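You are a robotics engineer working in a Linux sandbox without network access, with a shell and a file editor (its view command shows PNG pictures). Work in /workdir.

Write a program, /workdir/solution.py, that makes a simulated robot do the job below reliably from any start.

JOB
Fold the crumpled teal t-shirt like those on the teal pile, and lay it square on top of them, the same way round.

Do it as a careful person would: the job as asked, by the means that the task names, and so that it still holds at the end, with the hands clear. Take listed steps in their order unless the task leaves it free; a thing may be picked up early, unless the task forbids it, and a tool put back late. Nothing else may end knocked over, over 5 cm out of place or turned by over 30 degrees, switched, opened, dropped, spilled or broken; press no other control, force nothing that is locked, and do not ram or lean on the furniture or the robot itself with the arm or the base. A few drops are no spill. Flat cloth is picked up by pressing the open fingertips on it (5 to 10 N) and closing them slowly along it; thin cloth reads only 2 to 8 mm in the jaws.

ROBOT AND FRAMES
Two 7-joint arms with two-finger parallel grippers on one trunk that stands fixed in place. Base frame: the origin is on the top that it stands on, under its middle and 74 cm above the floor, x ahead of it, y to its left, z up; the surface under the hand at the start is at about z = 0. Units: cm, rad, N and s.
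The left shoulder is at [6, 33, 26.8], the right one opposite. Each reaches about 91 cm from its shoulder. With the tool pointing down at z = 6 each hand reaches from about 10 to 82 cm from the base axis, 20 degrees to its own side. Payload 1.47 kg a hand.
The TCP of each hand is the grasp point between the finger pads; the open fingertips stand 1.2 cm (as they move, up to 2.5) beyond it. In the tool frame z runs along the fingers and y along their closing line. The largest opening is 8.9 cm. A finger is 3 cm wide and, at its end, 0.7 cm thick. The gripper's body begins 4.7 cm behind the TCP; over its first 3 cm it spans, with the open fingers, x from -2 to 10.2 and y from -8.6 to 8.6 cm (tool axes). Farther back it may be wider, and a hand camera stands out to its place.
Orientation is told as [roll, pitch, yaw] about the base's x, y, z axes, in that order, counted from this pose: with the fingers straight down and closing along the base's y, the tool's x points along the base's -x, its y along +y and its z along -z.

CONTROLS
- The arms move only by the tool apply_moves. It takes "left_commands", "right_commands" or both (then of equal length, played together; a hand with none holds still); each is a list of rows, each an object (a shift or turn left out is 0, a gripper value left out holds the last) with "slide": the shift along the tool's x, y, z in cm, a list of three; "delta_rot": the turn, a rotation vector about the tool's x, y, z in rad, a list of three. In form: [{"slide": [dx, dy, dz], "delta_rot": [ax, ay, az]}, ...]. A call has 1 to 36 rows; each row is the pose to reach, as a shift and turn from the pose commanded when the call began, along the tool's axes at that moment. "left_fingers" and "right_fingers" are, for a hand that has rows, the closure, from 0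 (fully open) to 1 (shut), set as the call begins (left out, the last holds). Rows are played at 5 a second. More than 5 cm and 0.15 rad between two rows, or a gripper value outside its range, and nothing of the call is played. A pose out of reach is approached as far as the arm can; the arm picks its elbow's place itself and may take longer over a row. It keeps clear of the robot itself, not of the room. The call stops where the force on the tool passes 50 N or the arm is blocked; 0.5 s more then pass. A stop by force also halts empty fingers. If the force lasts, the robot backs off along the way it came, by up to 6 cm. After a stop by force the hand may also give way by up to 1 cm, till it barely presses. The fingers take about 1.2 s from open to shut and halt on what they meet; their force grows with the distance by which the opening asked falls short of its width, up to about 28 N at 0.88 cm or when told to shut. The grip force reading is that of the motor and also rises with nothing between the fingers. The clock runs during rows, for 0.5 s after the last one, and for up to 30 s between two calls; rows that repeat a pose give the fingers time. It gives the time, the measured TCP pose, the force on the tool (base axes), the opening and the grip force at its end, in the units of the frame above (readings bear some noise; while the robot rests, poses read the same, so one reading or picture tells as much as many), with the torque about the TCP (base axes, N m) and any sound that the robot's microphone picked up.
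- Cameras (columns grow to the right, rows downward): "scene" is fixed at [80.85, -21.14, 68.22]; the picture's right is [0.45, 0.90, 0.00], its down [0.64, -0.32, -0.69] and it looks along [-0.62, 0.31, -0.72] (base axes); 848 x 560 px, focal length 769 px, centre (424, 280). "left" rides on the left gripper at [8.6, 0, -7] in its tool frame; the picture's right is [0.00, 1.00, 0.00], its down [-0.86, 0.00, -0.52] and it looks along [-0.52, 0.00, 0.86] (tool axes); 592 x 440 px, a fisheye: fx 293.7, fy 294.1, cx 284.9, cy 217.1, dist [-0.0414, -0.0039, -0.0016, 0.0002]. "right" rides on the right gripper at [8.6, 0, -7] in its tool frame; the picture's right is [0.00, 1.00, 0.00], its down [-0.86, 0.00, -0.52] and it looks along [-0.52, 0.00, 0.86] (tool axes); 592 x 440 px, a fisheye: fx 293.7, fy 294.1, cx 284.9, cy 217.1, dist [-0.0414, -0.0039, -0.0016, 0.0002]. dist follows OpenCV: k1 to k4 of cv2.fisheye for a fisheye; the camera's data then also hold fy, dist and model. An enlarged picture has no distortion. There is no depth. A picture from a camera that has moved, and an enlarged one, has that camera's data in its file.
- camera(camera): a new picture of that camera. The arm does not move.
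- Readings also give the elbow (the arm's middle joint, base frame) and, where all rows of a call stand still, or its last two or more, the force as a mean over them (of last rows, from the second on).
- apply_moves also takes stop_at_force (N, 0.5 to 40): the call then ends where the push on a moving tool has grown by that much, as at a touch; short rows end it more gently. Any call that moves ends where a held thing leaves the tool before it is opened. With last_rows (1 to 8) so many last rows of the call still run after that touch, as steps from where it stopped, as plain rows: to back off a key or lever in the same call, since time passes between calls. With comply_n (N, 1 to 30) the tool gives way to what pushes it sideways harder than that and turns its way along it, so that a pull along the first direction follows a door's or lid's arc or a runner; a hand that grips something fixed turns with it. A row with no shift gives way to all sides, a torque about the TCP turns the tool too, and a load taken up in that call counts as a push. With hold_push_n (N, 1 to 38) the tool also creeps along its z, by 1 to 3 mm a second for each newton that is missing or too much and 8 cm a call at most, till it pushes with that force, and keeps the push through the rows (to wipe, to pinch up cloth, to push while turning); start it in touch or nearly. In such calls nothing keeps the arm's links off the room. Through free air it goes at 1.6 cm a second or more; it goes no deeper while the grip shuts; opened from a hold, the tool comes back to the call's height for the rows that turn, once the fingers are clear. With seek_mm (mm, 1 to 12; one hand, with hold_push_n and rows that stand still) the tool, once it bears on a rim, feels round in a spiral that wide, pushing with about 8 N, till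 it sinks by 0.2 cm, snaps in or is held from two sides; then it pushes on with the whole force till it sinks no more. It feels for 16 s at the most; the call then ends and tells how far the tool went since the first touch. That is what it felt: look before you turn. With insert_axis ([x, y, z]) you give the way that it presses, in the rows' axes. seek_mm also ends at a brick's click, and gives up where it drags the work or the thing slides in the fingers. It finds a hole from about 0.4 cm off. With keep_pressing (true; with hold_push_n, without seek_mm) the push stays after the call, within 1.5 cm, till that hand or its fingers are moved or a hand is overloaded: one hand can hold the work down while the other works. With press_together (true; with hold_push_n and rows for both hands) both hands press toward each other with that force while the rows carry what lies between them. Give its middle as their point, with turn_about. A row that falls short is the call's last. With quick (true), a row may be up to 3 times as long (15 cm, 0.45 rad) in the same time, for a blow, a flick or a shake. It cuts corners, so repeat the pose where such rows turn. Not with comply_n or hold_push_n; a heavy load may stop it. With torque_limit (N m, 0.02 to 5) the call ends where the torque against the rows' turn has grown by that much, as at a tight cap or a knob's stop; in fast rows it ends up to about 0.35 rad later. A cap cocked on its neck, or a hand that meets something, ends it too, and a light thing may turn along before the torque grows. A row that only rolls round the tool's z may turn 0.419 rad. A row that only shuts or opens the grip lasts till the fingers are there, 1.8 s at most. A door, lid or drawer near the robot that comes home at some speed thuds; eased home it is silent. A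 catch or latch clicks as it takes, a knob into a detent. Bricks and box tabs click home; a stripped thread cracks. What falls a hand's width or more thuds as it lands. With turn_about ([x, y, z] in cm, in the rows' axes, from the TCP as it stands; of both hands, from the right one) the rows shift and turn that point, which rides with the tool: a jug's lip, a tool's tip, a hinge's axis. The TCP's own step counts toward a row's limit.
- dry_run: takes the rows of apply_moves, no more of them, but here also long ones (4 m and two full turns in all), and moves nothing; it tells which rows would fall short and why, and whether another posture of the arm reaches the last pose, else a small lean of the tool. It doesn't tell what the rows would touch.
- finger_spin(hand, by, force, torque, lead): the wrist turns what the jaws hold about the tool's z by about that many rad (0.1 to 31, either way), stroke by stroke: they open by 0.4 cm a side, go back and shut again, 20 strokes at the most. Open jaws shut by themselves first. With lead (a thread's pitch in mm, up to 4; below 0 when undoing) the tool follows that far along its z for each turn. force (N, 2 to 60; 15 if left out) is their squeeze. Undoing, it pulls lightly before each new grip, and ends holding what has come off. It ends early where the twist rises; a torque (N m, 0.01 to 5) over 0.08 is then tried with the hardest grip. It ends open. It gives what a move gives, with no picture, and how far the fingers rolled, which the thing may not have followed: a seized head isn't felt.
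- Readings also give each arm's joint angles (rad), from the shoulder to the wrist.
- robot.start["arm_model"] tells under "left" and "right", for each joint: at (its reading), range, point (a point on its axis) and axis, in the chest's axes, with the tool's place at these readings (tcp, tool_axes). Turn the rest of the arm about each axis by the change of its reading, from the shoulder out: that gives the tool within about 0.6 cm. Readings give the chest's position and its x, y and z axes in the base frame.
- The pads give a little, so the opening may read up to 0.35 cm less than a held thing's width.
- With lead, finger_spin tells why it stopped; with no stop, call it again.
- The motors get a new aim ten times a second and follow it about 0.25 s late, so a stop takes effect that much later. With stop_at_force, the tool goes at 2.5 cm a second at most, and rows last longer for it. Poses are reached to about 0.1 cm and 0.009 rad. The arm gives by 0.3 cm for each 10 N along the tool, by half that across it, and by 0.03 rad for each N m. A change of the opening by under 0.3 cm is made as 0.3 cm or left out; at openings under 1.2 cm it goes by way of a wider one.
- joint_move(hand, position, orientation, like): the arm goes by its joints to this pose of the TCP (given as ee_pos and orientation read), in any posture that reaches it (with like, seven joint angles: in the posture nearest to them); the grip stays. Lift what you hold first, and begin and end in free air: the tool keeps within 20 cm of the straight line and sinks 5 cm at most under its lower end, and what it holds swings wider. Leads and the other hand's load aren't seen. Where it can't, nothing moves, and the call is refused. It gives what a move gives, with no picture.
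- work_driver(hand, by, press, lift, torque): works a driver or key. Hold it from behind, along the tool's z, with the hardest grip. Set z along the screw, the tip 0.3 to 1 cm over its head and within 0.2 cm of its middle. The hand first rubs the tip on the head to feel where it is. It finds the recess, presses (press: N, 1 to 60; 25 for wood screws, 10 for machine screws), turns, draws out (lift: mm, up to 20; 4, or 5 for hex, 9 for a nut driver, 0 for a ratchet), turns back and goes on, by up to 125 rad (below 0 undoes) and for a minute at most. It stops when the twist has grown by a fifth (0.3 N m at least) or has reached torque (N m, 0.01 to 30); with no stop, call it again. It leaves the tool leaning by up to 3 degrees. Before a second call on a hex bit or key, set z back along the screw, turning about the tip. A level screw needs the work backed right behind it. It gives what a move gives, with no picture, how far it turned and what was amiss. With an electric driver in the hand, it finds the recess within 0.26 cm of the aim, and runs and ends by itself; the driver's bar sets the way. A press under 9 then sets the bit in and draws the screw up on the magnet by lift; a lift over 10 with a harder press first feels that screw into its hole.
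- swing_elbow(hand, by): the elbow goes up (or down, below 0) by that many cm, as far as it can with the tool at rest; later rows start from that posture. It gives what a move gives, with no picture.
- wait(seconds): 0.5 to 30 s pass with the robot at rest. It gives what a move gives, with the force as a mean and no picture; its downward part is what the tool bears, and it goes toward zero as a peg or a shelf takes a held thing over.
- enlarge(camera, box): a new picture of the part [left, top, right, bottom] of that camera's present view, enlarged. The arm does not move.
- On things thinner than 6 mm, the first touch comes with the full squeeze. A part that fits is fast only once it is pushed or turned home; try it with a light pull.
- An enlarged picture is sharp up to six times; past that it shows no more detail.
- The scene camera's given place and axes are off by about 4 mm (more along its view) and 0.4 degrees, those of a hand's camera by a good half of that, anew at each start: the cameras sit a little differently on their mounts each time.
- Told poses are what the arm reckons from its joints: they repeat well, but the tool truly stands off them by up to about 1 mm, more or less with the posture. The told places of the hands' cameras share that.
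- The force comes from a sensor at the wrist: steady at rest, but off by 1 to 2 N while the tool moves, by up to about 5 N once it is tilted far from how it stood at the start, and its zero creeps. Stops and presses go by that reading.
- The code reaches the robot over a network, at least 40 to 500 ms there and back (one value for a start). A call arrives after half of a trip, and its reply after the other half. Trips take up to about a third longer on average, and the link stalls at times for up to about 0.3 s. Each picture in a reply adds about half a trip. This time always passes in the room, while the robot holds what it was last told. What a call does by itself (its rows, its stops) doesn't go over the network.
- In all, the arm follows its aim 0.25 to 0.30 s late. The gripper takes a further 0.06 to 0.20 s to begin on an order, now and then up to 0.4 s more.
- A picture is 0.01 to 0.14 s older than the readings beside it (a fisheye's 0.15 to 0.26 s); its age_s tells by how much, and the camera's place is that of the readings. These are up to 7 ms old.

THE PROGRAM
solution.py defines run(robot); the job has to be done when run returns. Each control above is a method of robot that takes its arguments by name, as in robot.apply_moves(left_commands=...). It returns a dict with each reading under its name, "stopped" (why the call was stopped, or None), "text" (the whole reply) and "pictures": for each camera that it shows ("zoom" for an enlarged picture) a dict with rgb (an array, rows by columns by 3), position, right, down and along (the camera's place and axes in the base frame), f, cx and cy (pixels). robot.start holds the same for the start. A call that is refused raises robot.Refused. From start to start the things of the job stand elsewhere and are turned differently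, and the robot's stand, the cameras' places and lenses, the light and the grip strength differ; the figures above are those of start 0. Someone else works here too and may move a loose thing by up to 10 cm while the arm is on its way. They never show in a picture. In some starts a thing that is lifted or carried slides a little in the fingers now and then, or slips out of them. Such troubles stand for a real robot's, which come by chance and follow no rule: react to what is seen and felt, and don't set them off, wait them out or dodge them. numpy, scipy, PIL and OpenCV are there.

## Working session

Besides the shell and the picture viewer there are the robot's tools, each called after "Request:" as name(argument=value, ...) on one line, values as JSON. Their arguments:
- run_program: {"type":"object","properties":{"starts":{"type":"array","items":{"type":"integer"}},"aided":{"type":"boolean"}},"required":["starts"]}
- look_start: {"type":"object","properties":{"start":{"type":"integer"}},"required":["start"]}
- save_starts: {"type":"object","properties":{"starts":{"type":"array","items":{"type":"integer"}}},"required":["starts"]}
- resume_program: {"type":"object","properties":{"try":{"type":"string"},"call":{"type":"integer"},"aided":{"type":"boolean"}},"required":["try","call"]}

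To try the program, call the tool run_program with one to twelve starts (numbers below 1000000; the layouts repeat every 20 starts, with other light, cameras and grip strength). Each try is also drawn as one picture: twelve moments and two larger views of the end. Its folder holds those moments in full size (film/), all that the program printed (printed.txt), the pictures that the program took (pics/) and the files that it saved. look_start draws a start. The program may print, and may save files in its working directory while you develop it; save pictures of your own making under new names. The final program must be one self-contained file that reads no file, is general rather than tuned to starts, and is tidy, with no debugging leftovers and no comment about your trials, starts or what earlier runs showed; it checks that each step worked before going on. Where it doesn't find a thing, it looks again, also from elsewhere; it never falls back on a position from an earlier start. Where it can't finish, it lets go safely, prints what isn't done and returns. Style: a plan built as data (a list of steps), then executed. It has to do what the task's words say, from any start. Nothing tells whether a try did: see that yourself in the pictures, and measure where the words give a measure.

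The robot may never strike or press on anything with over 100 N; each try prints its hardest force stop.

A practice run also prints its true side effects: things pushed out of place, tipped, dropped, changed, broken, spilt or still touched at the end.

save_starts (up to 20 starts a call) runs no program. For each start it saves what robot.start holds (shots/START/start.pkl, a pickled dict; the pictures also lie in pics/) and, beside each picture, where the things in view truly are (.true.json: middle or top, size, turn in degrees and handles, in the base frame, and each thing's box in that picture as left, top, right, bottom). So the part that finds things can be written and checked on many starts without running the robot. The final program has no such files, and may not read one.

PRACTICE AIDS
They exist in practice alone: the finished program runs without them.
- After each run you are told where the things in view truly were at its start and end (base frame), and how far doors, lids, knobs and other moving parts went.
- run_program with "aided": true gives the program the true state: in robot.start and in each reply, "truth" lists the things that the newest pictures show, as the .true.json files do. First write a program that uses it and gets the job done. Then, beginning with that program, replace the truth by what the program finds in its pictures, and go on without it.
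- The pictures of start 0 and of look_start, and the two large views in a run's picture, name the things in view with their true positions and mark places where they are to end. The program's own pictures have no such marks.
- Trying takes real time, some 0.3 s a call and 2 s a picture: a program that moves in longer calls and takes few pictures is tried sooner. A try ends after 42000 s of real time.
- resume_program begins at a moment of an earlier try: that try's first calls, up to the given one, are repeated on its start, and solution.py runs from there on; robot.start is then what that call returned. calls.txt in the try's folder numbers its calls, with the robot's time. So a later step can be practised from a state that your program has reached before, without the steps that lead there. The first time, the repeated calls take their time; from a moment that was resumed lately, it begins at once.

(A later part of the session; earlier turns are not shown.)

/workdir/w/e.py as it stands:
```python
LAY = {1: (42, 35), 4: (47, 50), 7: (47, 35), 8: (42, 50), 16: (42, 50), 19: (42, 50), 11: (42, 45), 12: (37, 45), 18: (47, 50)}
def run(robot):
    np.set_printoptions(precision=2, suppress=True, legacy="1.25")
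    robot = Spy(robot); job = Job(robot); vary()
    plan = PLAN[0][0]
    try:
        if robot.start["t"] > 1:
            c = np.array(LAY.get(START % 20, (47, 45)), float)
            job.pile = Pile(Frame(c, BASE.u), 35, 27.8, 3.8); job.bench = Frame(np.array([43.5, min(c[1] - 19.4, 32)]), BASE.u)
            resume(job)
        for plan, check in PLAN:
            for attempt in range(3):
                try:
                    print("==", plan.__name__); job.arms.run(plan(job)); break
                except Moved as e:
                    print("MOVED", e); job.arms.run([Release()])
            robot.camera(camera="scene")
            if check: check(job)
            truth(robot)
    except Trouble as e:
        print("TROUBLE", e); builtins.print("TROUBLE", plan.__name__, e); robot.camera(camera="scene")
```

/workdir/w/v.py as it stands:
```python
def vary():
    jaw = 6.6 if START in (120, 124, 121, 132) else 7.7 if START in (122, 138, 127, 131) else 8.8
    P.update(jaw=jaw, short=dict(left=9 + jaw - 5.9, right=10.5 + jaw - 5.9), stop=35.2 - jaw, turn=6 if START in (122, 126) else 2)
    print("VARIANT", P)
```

View /workdir/w/o.jpg

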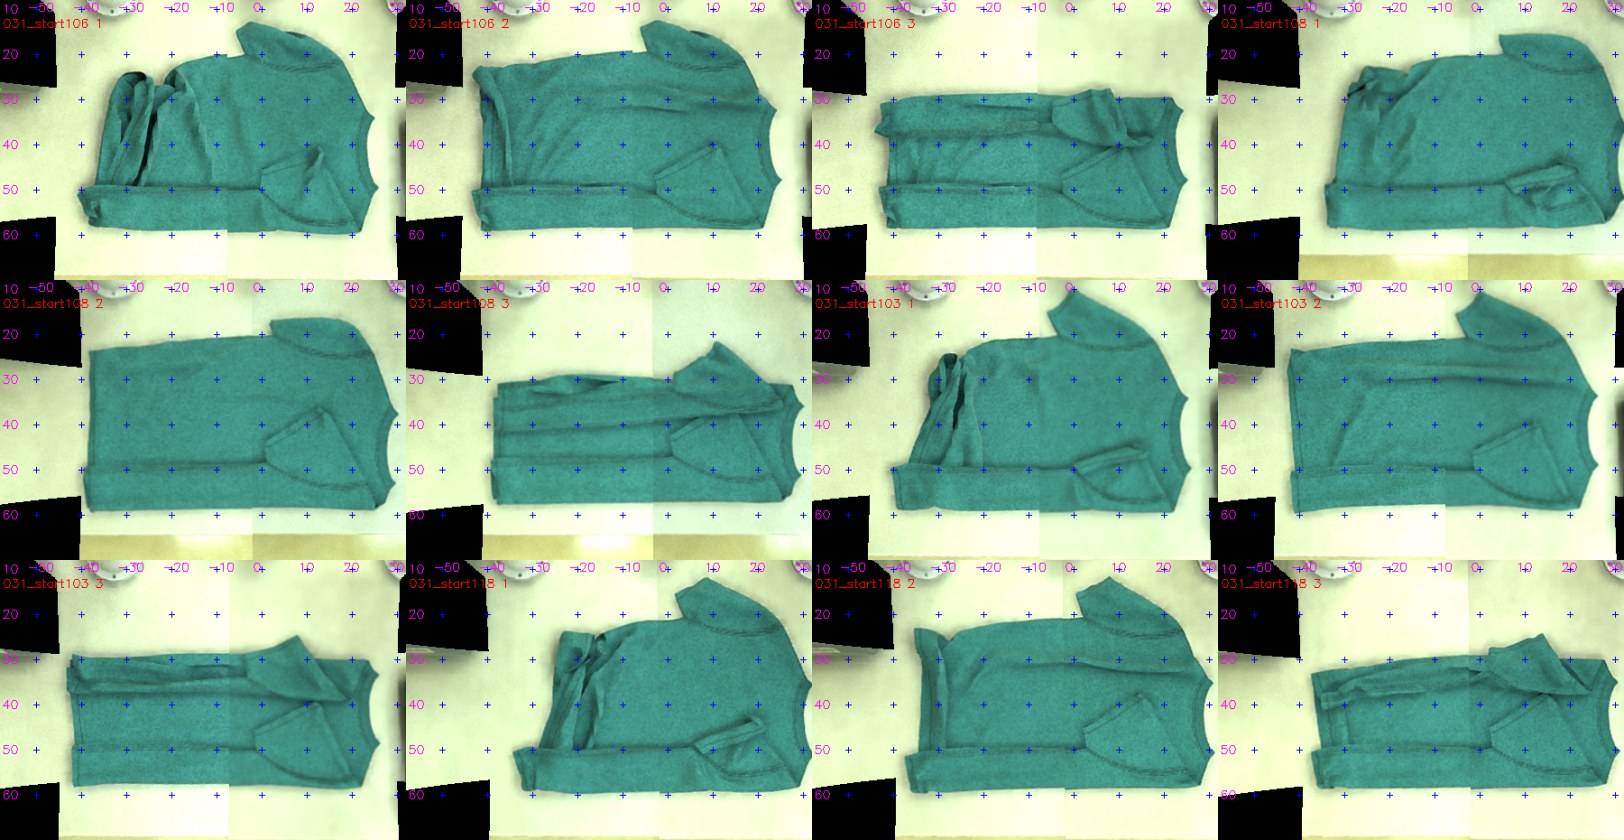

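```bash
cd /workdir; wc -l src/*.py w/v.py w/e.py; cat src/a_head.py src/b_poses.py src/c_arms.py
```

```text
   22 src/a_head.py
  143 src/b_poses.py
  201 src/c_arms.py
  141 src/d_see.py
   25 src/dev0.py
   97 src/e_read.py
  343 src/f_job.py
    4 w/v.py
   21 w/e.py
  997 total
"""Fold the crumpled teal t-shirt and lay it square on the teal pile.

The shirt is hung up by a cuff and the hem corner below it, and laid face down beside the pile.
Both sides are folded in and the hem is folded up. The packet is then lifted by its fold, which
turns it face up as it is laid on the pile. Lengths are in cm, in the base frame.
"""
from dataclasses import dataclass

import cv2
import numpy as np
from scipy.ndimage import map_coordinates
from scipy.spatial.transform import Rotation


class Trouble(Exception):
    """A step did not work."""


class Moved(Trouble):
    """The shirt is no longer where it was seen."""


# ------------------------------------------------------------------ poses
HANDS = ("left", "right")
SIDE = {"left": 1, "right": -1}
SHOULDER = {hand: np.array([6.0, 33.0 * side, 26.8]) for hand, side in SIDE.items()}
EASY_POSTURE = {"left": [0.5, -0.4, -0.1, 2.1, 0.2, 1.3, -1.2], "right": [0.2, -0.4, -0.2, 2.1, 0.0, 1.5, -1.5]}
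DOWN = np.diag([-1.0, 1.0, -1.0])              # the tool's axes at zero roll, pitch and yaw
UP = np.array([0.0, 0.0, 1.0])
CAMERA = np.array([8.6, 0.0, -7.0])            # in the tool frame
WIDEST = 8.9
TIPS = 2.5                                     # shut fingertips beyond the TCP
WRIST = 24.7                                   # behind the TCP
ARM = 62.5                                     # from shoulder to wrist, nearly straight
HAND_BALLS = np.array([[0, 0, 0, 3], [0, 3, -8, 4.5], [0, -3, -8, 4.5], [*CAMERA, 2.3], [0, 0, -17, 5.5]])


def unit(v):
    return np.asarray(v, float) / np.linalg.norm(v)


def left_of(v):
    return np.array([-v[1], v[0]])


def heading(v):
    return np.arctan2(v[1], v[0])


def xyz(xy, z):
    return np.array([xy[0], xy[1], z], float)


def turn(rotvec):
    return Rotation.from_rotvec(rotvec).as_matrix()


def upright(yaw):
    return turn(UP * yaw) @ DOWN


def closing_along(hand, line):
    """Upright axes whose fingers close along a level line, in the range that the wrist likes."""
    yaw = (heading(line) - np.pi / 2) * SIDE[hand] % np.pi
    return upright(yaw * SIDE[hand])


def lean(axes, toward, angle):
    """Tip the fingers toward a level direction."""
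    return turn(np.cross(unit(xyz(toward, 0)), UP) * angle) @ axes


def strain(hand, tcp, axes):
    """How far from the shoulder the wrist has to be for this pose."""
    way = tcp - WRIST * axes[:, 2] - SHOULDER[hand]
    along = way @ axes[:, 2]
    return np.hypot(along, np.linalg.norm(way - along * axes[:, 2]) - 7.6)


def tips_at(hand, point, axes, toward=None):
    """The pose with the shut fingertips at a point, leaning as far as the arm's reach demands."""
    toward = point - SHOULDER[hand] if toward is None else toward
    for angle in np.arange(0, 1.11, 0.02):
        leaning = lean(axes, toward, angle)
        tcp = point - TIPS * leaning[:, 2]
        if strain(hand, tcp, leaning) <= ARM:
            break
    while tcp[2] < 22 and np.linalg.norm((tcp - WRIST * leaning[:, 2] - SHOULDER[hand])[:2]) < 25 and leaning[2, 2] < -0.8:
        leaning = lean(leaning, SHOULDER[hand] - point, 0.02)
        tcp = point - TIPS * leaning[:, 2]
    return tcp, leaning


def reaches(hand, point, axes):
    return strain(hand, *tips_at(hand, point, axes)) <= ARM


def arc(hand, start, end, axes, tilt, z, rise=0.8, spin=0.0):
    """Poses that swing the fingertips over a fold line; z holds the first and last height."""
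    radius, way = np.linalg.norm(end - start) / 2, []
    for part in np.linspace(0, 1, 9)[1:]:
        place = start + (end - start) * (1 - np.cos(np.pi * part)) / 2
        height = np.interp(part, [0, 0.5], z) + rise * radius * np.sin(np.pi * part)
        way.append(tips_at(hand, xyz(place, height), lean(turn(UP * spin * min(1, 2 * part)) @ axes, start - end, tilt * part ** 0.5)))
    return way


def tips_beyond(opening):
    return np.interp(opening, [2.7, 4.0, 5.3, 7.1, WIDEST], [TIPS, 2.4, 2.25, 1.85, 1.2])


def pinch_pose(hand, xy, axes, opening, floor):
    """The pose with the open fingertips astride a place and the lowest of them at a height."""
    sideways = left_of(axes[:2, 1])
    sideways = sideways * np.sign(sideways @ (xy - SHOULDER[hand][:2]))
    _, axes = tips_at(hand, xyz(xy, floor + 0.5), axes, sideways)
    drop = abs(axes[2, 1]) * (opening / 2 + 0.5) + abs(axes[2, 0]) * 1.2
    return xyz(xy, floor + drop) - tips_beyond(opening) * axes[:, 2], axes


def rows_through(starts, ways, step):
    """Cut each hand's way into equally many rows that are short enough to be played."""
    rows = {hand: [starts[hand]] for hand in ways}
    for goals in zip(*ways.values()):
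        legs = {}
        for hand, (tcp, axes) in zip(ways, goals):
            here, now = rows[hand][-1]
            legs[hand] = here, now, tcp - here, Rotation.from_matrix(axes @ now.T).as_rotvec()
        count = max(max(np.linalg.norm(shift) / step, np.linalg.norm(spin) / 0.13) for _, _, shift, spin in legs.values())
        for part in np.linspace(0, 1, int(count) + 2)[1:]:
            for hand, (here, now, shift, spin) in legs.items():
                rows[hand].append((here + shift * part, turn(spin * part) @ now))
    return {hand: way[1:] for hand, way in rows.items()}


def hand_gap(one, other):
    """The free space between two hands in these poses."""
    a, b = (tcp + HAND_BALLS[:, :3] @ axes.T for tcp, axes in (one, other))
    return (np.linalg.norm(a[:, None] - b, axis=2) - HAND_BALLS[:, 3] - HAND_BALLS[:, 3:]).min()


@dataclass
class Frame:
    """Level axes on the table: u across the shirt, v along it toward its collar."""
    origin: np.ndarray
    u: np.ndarray

    @property
    def v(self):
        return left_of(self.u)

    def place(self, a, b):
        return self.origin + a * self.u + b * self.v

    def local(self, xy):
        return (xy - self.origin) @ np.column_stack([self.u, self.v])

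    def axes(self, hand):
        """Upright, closing along u, with the camera on the side of the other hand."""
        return upright(heading(self.u) + SIDE[hand] * np.pi / 2)


BASE = Frame(np.zeros(2), np.array([1.0, 0.0]))


# ------------------------------------------------------------------ arms
class Arms:
    """The robot's controls in terms of base-frame poses, with a watch on what the hands hold."""

    def __init__(self, robot):
        self.robot = robot
        self.state = robot.start
        self.holding = set()

    def pose(self, hand):
        angles = self.state[hand + "_orientation"]
        return np.array(self.state[hand + "_ee_pos"], float), Rotation.from_euler("xyz", angles).as_matrix() @ DOWN

    def tips(self, hand):
        tcp, axes = self.pose(hand)
        return tcp + TIPS * axes[:, 2]

    def has_cloth(self, hand):
        return self.state[hand + "_gripper_width"] > 0.05

    def play(self, rows, opening=None, **call):
        """One call of apply_moves; rows maps hands to lists of poses."""
        poses = [rows.get(hand) or [self.pose(hand)] * max(map(len, rows.values())) for hand in HANDS]
        gap_now = hand_gap(*map(self.pose, HANDS))
        if min(map(hand_gap, *poses)) < min(0.5, gap_now - 0.1):
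            raise Trouble("the hands would meet")
        for hand, way in rows.items():
            tcp, axes = self.pose(hand)
            call[hand + "_commands"] = [{"slide": (axes.T @ (p - tcp)).tolist(),
                                         "delta_rot": Rotation.from_matrix(axes.T @ r).as_rotvec().tolist()} for p, r in way]
            if opening is not None:
                call[hand + "_fingers"] = 1 - opening / WIDEST
        self.state = self.robot.apply_moves(**call)
        lost = {hand for hand in self.holding if not self.has_cloth(hand)}
        self.holding -= lost
        if lost:
            raise Trouble("the cloth slipped out of the " + " and ".join(sorted(lost)) + " hand")
        if self.state["stopped"]:
            raise Trouble("a move was stopped: " + str(self.state["stopped"]))

    def move(self, ways, opening=None, step=4.5, rest=0):
        """Take the hands through their lists of poses; a row that falls short is passed over."""
        misses = 0
        while True:
            rows = rows_through({hand: self.pose(hand) for hand in ways}, ways, step)
            rows = {hand: way + way[-1:] * rest for hand, way in rows.items()}
            count = len(next(iter(rows.values())))
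            self.play({hand: way[:36] for hand, way in rows.items()}, opening)
            done = min(count, 36)
            if "out of reach" in self.state["text"]:
                misses += 1
                off = np.max([[np.linalg.norm(p - self.pose(hand)[0]) for p, _ in way[:36]] for hand, way in rows.items()], 0)
                done = len(off) - np.argmin(off[::-1])
                if off.min() > 3 or misses > 5:
                    raise Trouble("a pose is out of reach")
            if done >= count - rest:
                return
            ways = {hand: way[done:count - rest] for hand, way in rows.items()}
            opening, step = None, step + 0.1

    def grip(self, hands, opening, rows):
        self.play({hand: [self.pose(hand)] * rows for hand in hands}, opening)

    def unwind(self, hand, posture=None):
        """Take an empty hand by its joints to an easy posture."""
        tcp, axes = self.pose(hand)
        way = tcp[:2] - SHOULDER[hand][:2]
        place = SHOULDER[hand][:2] + unit(way) * np.clip(np.linalg.norm(way), 35, 55)
        if tcp[2] < 24:
            self.move({hand: [(xyz(tcp, 25), axes)]})
        self.state = self.robot.joint_move(hand=hand, position=[*place, 32.0], like=posture or EASY_POSTURE[hand],
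                                           orientation=[0, 0, SIDE[hand] * np.pi / 2])

    def awkward(self, hand):
        joints = self.state[hand + "_joint angles"]
        return abs(joints[1]) > 1.2 or abs(joints[2]) > 1.2 or abs(joints[4]) > 1.6 or not 0 < joints[5] < 2.6

    def picture(self, hand):
        return self.robot.camera(camera=hand)["pictures"][hand]

    def close_up(self, hand, point, half):
        """An enlarged picture of what lies within `half` of a point."""
        whole = self.picture(hand)
        u, v = project(whole, point)
        size = half * whole["f"] / np.linalg.norm(point - whole["position"])
        box = np.clip([u - size, v - size, u + size, v + size], 0, whole["rgb"].shape[1::-1] * 2)
        return self.robot.enlarge(camera=hand, box=box.astype(int).tolist())["pictures"]["zoom"]

    def hover(self, spots, frame, height=38):
        """Hold the open hands' cameras over places on the table, as near as they reach."""
        ways = {}
        for hand, spot in spots.items():
            if self.awkward(hand):
                self.unwind(hand)
            axes = lean(frame.axes(hand), -SIDE[hand] * frame.v, 0.35)
            tcp = xyz(spot - (axes @ CAMERA)[:2], height)
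            while strain(hand, tcp, axes) > ARM - 1:
                tcp = tcp - xyz(unit((tcp - SHOULDER[hand])[:2]), 0)
            ways[hand] = [(tcp, axes)]
        self.move(ways, WIDEST, rest=1)

    def look(self, spots, frame):
        self.hover(spots, frame)
        return [self.picture(hand) for hand in spots]

    def run(self, steps):
        for step in steps:
            step.do(self)


@dataclass
class Move:
    """Take the hands through lists of poses."""
    ways: dict
    opening: float = None
    step: float = 4.5
    rest: int = 0

    def do(self, arms):
        arms.move(self.ways, self.opening, self.step, self.rest)


@dataclass
class Pinch:
    """Come down on the cloth and shut the fingers, again if they catch too little or too much."""
    spots: dict                                # hand: (place, tool axes)
    opening: float
    floor: float = 0.05                        # the height of the lowest fingertip
    deeper: float = 0.15
    thinnest: float = 0.0
    thickest: float = 2.0
    inward: tuple = (0, 0)                     # the way to more cloth
    sweep: dict = None                         # the hands' shift as they shut, so that one finger stands still
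    shirt: object = None                       # as it was seen; it must still lie there

    def do(self, arms):
        floor, further = dict.fromkeys(self.spots, self.floor), 0
        for attempt in range(4):
            opening = self.opening + 2 * further
            poses = {hand: pinch_pose(hand, xy + np.multiply(self.inward, further), axes, opening, floor[hand])
                     for hand, (xy, axes) in self.spots.items() if hand not in arms.holding}
            if attempt:
                arms.grip(poses, 4, 1)
            arms.move({hand: [(tcp + 5 * UP, axes)] for hand, (tcp, axes) in poses.items()}, opening, rest=1)
            if self.shirt and not all(self.shirt.still_in(arms.picture(hand)) for hand in poses):
                raise Moved("the shirt has been moved")
            arms.play({hand: [(tcp + rise * UP, axes) for rise in (2.5, 0)] for hand, (tcp, axes) in poses.items()}, stop_at_force=20)
            rise = max(0, tips_beyond(4.4) - tips_beyond(opening))
            closing = np.minimum(np.arange(1, opening * 0.67 + 3) / (opening * 0.67), 1)
            arms.play({hand: [(tcp + xyz(self.sweep[hand] * part if self.sweep else (0, 0), rise * min(1, 2 * part)), axes) for part in closing]
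                       for hand, (tcp, axes) in poses.items()}, 0)
            weak = [hand for hand in poses if arms.has_cloth(hand) and arms.state[hand + "_grip_force"] < 15]
            if weak:
                arms.grip(weak, 0, 3)
            for hand in poses:
                width = arms.state[hand + "_gripper_width"]
                if not arms.has_cloth(hand):
                    floor[hand] -= self.deeper
                elif self.thinnest < width < self.thickest or attempt == 3:
                    arms.holding.add(hand)
                elif width >= self.thickest:
                    floor[hand] += 0.7 * self.deeper
            if arms.holding >= set(self.spots):
                return
            further = min(further + (1 if self.thinnest else 0.25), 2)
        raise Trouble("the fingers did not catch the cloth")


@dataclass
class Tauten:
    """Draw the hands apart till the pull of the cloth between them has grown by so much."""
    pull: float
    shares: tuple = (1, 1)                     # cm a step, for the left and the right hand
    most: int = 8

    def do(self, arms):
        line = unit(xyz(arms.pose("left")[0] - arms.pose("right")[0], 0))
        pulls = []
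        for _ in range(self.most):
            pulls.append(np.subtract(arms.state["right_ft_force"], arms.state["left_ft_force"]) @ line / 2)
            if pulls[-1] - min(pulls) > self.pull:
                return
            arms.move({hand: [(arms.pose(hand)[0] + SIDE[hand] * share * line, arms.pose(hand)[1])]
                       for hand, share in zip(HANDS, self.shares)})


@dataclass
class Release:
    """Open the fingers a little, draw them out of the cloth and rise."""
    hands: tuple = HANDS
    opening: float = 3.1
    draw: bool = True

    def do(self, arms):
        arms.holding -= set(self.hands)
        arms.grip(self.hands, self.opening, 2 if self.opening < 4 else 4)
        poses = {hand: arms.pose(hand) for hand in self.hands}
        if self.draw:
            arms.move({hand: [(tcp - 4 * axes[:, 2] + rise * UP, axes) for rise in (0.5, 8)] for hand, (tcp, axes) in poses.items()})
```

```bash
cd /workdir; cat src/d_see.py
```

```text
# ------------------------------------------------------------------ pictures
CELL = 0.2                                     # cm per cell of a top view


def project(pic, points):
    """Pixel places of base-frame points; those out of view land far outside."""
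    d = np.asarray(points, float) - pic["position"]
    x, y, z = d @ pic["right"], d @ pic["down"], d @ pic["along"]
    if pic.get("model") == "fisheye":
        r = np.hypot(x, y) + 1e-9
        angle = np.arctan2(r, z)
        scale, hidden = angle * np.polyval([*pic["dist"][::-1], 1], angle ** 2) / r, angle > 0.95
    else:
        scale, hidden = 1 / np.maximum(z, 1), z < 1
    u = pic["cx"] + pic["f"] * x * scale
    v = pic["cy"] + pic.get("fy", pic["f"]) * y * scale
    return np.where(hidden, -1e4, u).astype("f4"), np.where(hidden, -1e4, v).astype("f4")


def free_of_hand(pic):
    """The part of a hand camera's picture that its own open gripper leaves free."""
    v, u = np.indices(pic["rgb"].shape[:2])
    across, down = abs(u - pic["cx"]) / pic["f"], (v - pic["cy"]) / pic["f"]
    finger = (across > 0.28) & (down > 0.1 + np.maximum(across - 0.55, 0) * 1.7)
    return ~finger & (down < 0.52)


def cells(low, high, size):
    return np.dstack(np.meshgrid(np.arange(low[0], high[0], size), np.arange(low[1], high[1], size), indexing="ij"))


def at_height(xy, z):
    return np.concatenate([xy, np.full_like(xy[..., :1], z)], -1)


def colours(rgb):
    """Where a picture is teal, where it has the print's yellow, and its brightness."""
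    r, g, b = np.moveaxis(np.log(cv2.GaussianBlur(rgb.astype("f4"), (0, 0), 0.7) + 6), 2, 0)
    return (g - r > 0.38) & (b - r > 0.22), np.minimum(r, g) - b > 0.7, g


class TopView:
    """Pictures laid on a level plane, each place taken from the camera most nearly above it."""
    LOW, HIGH = np.array([-20.0, -85.0]), np.array([115.0, 90.0])

    def __init__(self, pics, z):
        self.xy = cells(self.LOW, self.HIGH, CELL)
        slant = np.full(self.xy.shape[:2], np.inf)
        self.rgb = np.zeros(slant.shape + (3,), "u1")
        for pic in pics:
            u, v = project(pic, at_height(self.xy, z))
            off = np.linalg.norm(self.xy - pic["position"][:2], axis=2) / (pic["position"][2] - z)
            better = (cv2.remap(free_of_hand(pic).astype("u1"), u, v, cv2.INTER_NEAREST) > 0) & (off < slant)
            slant[better] = off[better]
            self.rgb[better] = cv2.remap(pic["rgb"], u, v, cv2.INTER_CUBIC, borderMode=cv2.BORDER_REPLICATE)[better]
        self.seen = np.isfinite(slant)
        self.teal, self.yellow, _ = colours(self.rgb)

    def blobs(self, pile=None):
        """The teal things in view, largest first, leaving out the pile if it is given."""
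        teal = self.teal & ~pile.covers(self.xy, 2.5) if pile else self.teal
        near_teal = cv2.morphologyEx(teal.astype("u1"), cv2.MORPH_CLOSE, disc(4)) > 0
        cloth = teal | (near_teal & cv2.dilate(self.yellow.astype("u1"), disc(0.8)).astype(bool))
        cloth = cv2.morphologyEx(cloth.astype("u1"), cv2.MORPH_OPEN, disc(0.2))
        cloth = cv2.morphologyEx(cloth, cv2.MORPH_CLOSE, disc(0.6))
        contours, _ = cv2.findContours(cloth, cv2.RETR_EXTERNAL, cv2.CHAIN_APPROX_NONE)
        found = [Blob(self, contour) for contour in contours if cv2.contourArea(contour) * CELL ** 2 > 120]
        return sorted(found, key=lambda blob: -blob.area)

    def label(self, near, forward):
        """The frame of the oblong print near a place, with u across it."""
        yellow = self.yellow & (np.linalg.norm(self.xy - near, axis=2) < 15)
        points = self.xy[cv2.morphologyEx(yellow.astype("u1"), cv2.MORPH_CLOSE, disc(1)) > 0]
        if len(points) * CELL ** 2 < 20:
            raise Trouble("the print does not show")
        across = np.linalg.eigh(np.cov(points.T))[1][:, 0]
        return Frame(points.mean(0), across * np.sign(across @ forward))


def disc(radius):
    return cv2.getStructuringElement(cv2.MORPH_ELLIPSE, (2 * round(radius / CELL) + 1,) * 2)


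class Blob:
    """One teal thing in a top view."""

    def __init__(self, view, contour):
        self.contour = contour
        self.mask = cv2.drawContours(np.zeros(view.seen.shape, "u1"), [contour], 0, 1, cv2.FILLED)
        self.outline = view.LOW + contour[:, 0, ::-1] * CELL
        self.points = view.xy[self.mask > 0]
        self.core = view.xy[cv2.erode(self.mask, disc(1.8)) > 0]
        self.print = view.xy[(self.mask > 0) & view.yellow]
        self.middle = self.points.mean(0)
        self.area = len(self.points) * CELL ** 2
        self.print_area = len(self.print) * CELL ** 2
        self.whole = view.seen[cv2.dilate(self.mask, disc(0.6)) > 0].all()
        self.box = cv2.boxPoints(cv2.minAreaRect(self.outline.astype("f4"))).astype(float)
        self.fill = self.area / np.prod(np.linalg.norm(self.box[1:3] - self.box[:2], axis=1))

    def still_in(self, pic):
        """Whether a new picture shows no bare table where this lay."""
        teal, yellow, bright = colours(pic["rgb"])
        if not teal.any():
            return False
        bare = ~teal & ~yellow & (bright > np.median(bright[teal]))
        bare = cv2.erode(bare.astype("u1"), np.ones((5, 5))) & free_of_hand(pic)
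        u, v = project(pic, at_height(self.core, 0.5))
        close = np.linalg.norm(self.core - pic["position"][:2], axis=1) < 22
        return CELL ** 2 * (close & (map_coordinates(bare, [v, u], order=0) > 0)).sum() < 15

    def notches(self):
        """The outline's bays, deepest first, as (depth, shore from rim to rim)."""
        hull = np.sort(cv2.convexHull(self.contour, returnPoints=False)[:, 0])
        bays = []
        for i, j in zip(hull, np.roll(hull, -1)):
            shore = np.roll(self.outline, -i, 0)[:(j - i) % len(self.outline) + 1]
            if np.linalg.norm(shore[-1] - shore[0]) > 1:
                depth = abs((shore - shore[0]) @ left_of(unit(shore[-1] - shore[0])))
                bays.append((depth.max(), shore))
        return sorted(bays, key=lambda bay: -bay[0])


def relief(pics, middle, half, blur):
    """Heights around a place from the parallax between pictures: (places, heights)."""
    size, levels = 0.125, np.arange(-1, 13, 0.2)
    xy = cells(middle - half, middle + half, size)

    def smooth(image, cm):
        return cv2.GaussianBlur(image, (0, 0), cm / size)

    greys = [cv2.GaussianBlur(np.log(pic["rgb"].astype("f4").sum(2) + 20), (0, 0), 1) for pic in pics]
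    match = []
    for z in levels:
        laid = [cv2.remap(grey, *project(pic, at_height(xy, z)), cv2.INTER_LINEAR) for pic, grey in zip(pics, greys)]
        laid = [image - smooth(image, 0.5) for image in laid]
        laid = [image / np.sqrt(smooth(image ** 2, 0.5) + 1e-5) for image in laid]
        match.append(smooth(sum(a * b for i, a in enumerate(laid) for b in laid[:i]), blur))
    return xy, cv2.medianBlur(levels[np.argmax(match, 0)].astype("f4"), 5)
```

```bash
cd /workdir; cat src/e_read.py
```

```text
# ------------------------------------------------------------------ shapes
@dataclass
class Pile:
    frame: Frame                               # at its middle; u runs from the collar to the fold
    length: float
    width: float
    top: float
    label: Frame = None                        # the print on top

    @classmethod
    def of(cls, blob, top):
        short, long = sorted(np.diff(blob.box[:3], axis=0), key=np.linalg.norm)
        middle = blob.box.mean(0)
        u = unit(long) * np.sign((blob.middle - middle) @ long)        # the collar's end is the emptier one
        return cls(Frame(middle, u), np.linalg.norm(long), np.linalg.norm(short), top)

    def covers(self, xy, margin):
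        return (abs(self.frame.local(xy)) < np.array([self.length, self.width]) / 2 + margin).all(-1)


class Heap:
    """The crumpled shirt: its axis from the collar's end, the hem corner, and roughly the cuff."""

    def __init__(self, blob):
        depth, shore = blob.notches()[0]
        if depth < 2.5 or not blob.print_area:
            raise Trouble("no hem corner shows on the heap")
        axis = np.linalg.eigh(np.cov(blob.points.T))[1][:, 1]
        self.axis = axis * np.sign((blob.middle - blob.print.mean(0)) @ axis)
        if shore[0] @ self.axis > shore[-1] @ self.axis:
            shore = shore[::-1]
        across = left_of(self.axis)
        self.inward = across * np.sign((blob.middle - shore[-1]) @ across)
        tongue = shore[np.linalg.norm(shore - shore[-1], axis=1) < 6]
        tip = tongue[np.argmax(tongue @ (-self.axis - 0.7 * self.inward))]
        self.hem = tip + 0.7 * self.axis
        self.cuff = self.hem - 0.9 * self.axis + 10.6 * self.inward


def sleeve_crest(pics, near):
    """The steep edge of the sleeve that lies on the heap: (place, uphill direction, height)."""
    xy, heights = relief(pics, near, 6, 0.35)
    size = xy[1, 0, 0] - xy[0, 0, 0]
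    slope = np.dstack(np.gradient(cv2.GaussianBlur(heights, (0, 0), 0.5 / size)))
    uphill = unit(slope[np.linalg.norm(xy - near, axis=2) < 2.5].mean(0))
    steps = np.arange(-3, 4, 0.1)
    band = near + steps[:, None, None] * uphill + np.linspace(-1.5, 1.5, 7)[:, None] * left_of(uphill)
    profile = np.median(map_coordinates(heights, np.moveaxis((band - xy[0, 0]) / size, 2, 0), order=1), 1)
    rise = profile[10:] - profile[:-10]
    foot = np.argmax(rise[:-10])
    if rise[foot] < 1:
        raise Trouble("no sleeve shows on the heap")
    return near + steps[foot + 5] * uphill, uphill, profile[foot:foot + 20].max()


class Flat:
    """The edges of the spread or folded shirt, in a frame that runs along its far side."""

    def __init__(self, blob, bench):
        self.blob = blob
        self.set_frame(bench)
        along = np.arange(self.end + 4, self.top - 7)
        if len(along) < 8:
            raise Trouble("the shirt is bunched up")
        slope, offset = np.polyfit(along, [self.sides(b)[1] for b in along], 1)
        self.set_frame(Frame(bench.place(offset + slope * self.top, self.top), unit(bench.u - slope * bench.v)))
        self.length = self.top - self.end

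    def set_frame(self, frame):
        self.frame, self.points = frame, frame.local(self.blob.points)
        self.end, self.top = np.percentile(self.points[:, 1], 1), self.points[:, 1].max()

    def sides(self, b):
        across = self.points[abs(self.points[:, 1] - b) < 0.5, 0]
        return across.min(), across.max()

    def ends(self, a):
        along = self.points[abs(self.points[:, 0] - a) < 0.5, 1]
        return along.min(), along.max()

    def sticking_out(self, side):
        """A place to pinch what sticks out beyond the near side in the collar's half, or None."""
        out = self.points[(self.points[:, 0] < side - 1.2) & (self.points[:, 1] > self.top - 33)]
        if len(out) * CELL ** 2 < 3:
            return None
        tip = out[:, 0].min()
        return np.array([tip + 0.8, np.median(out[out[:, 0] < tip + 2.5, 1])])

    def collar(self):
        """Where across the frame the dip of the neck lies, or None."""
        for depth, shore in self.blob.notches():
            rims = self.frame.local(shore[[0, -1]])
            if depth > 1 and rims[:, 1].min() > self.top - 4 and 10 < np.ptp(rims[:, 0]) < 20:
                return rims[:, 0].mean()
        return None
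```

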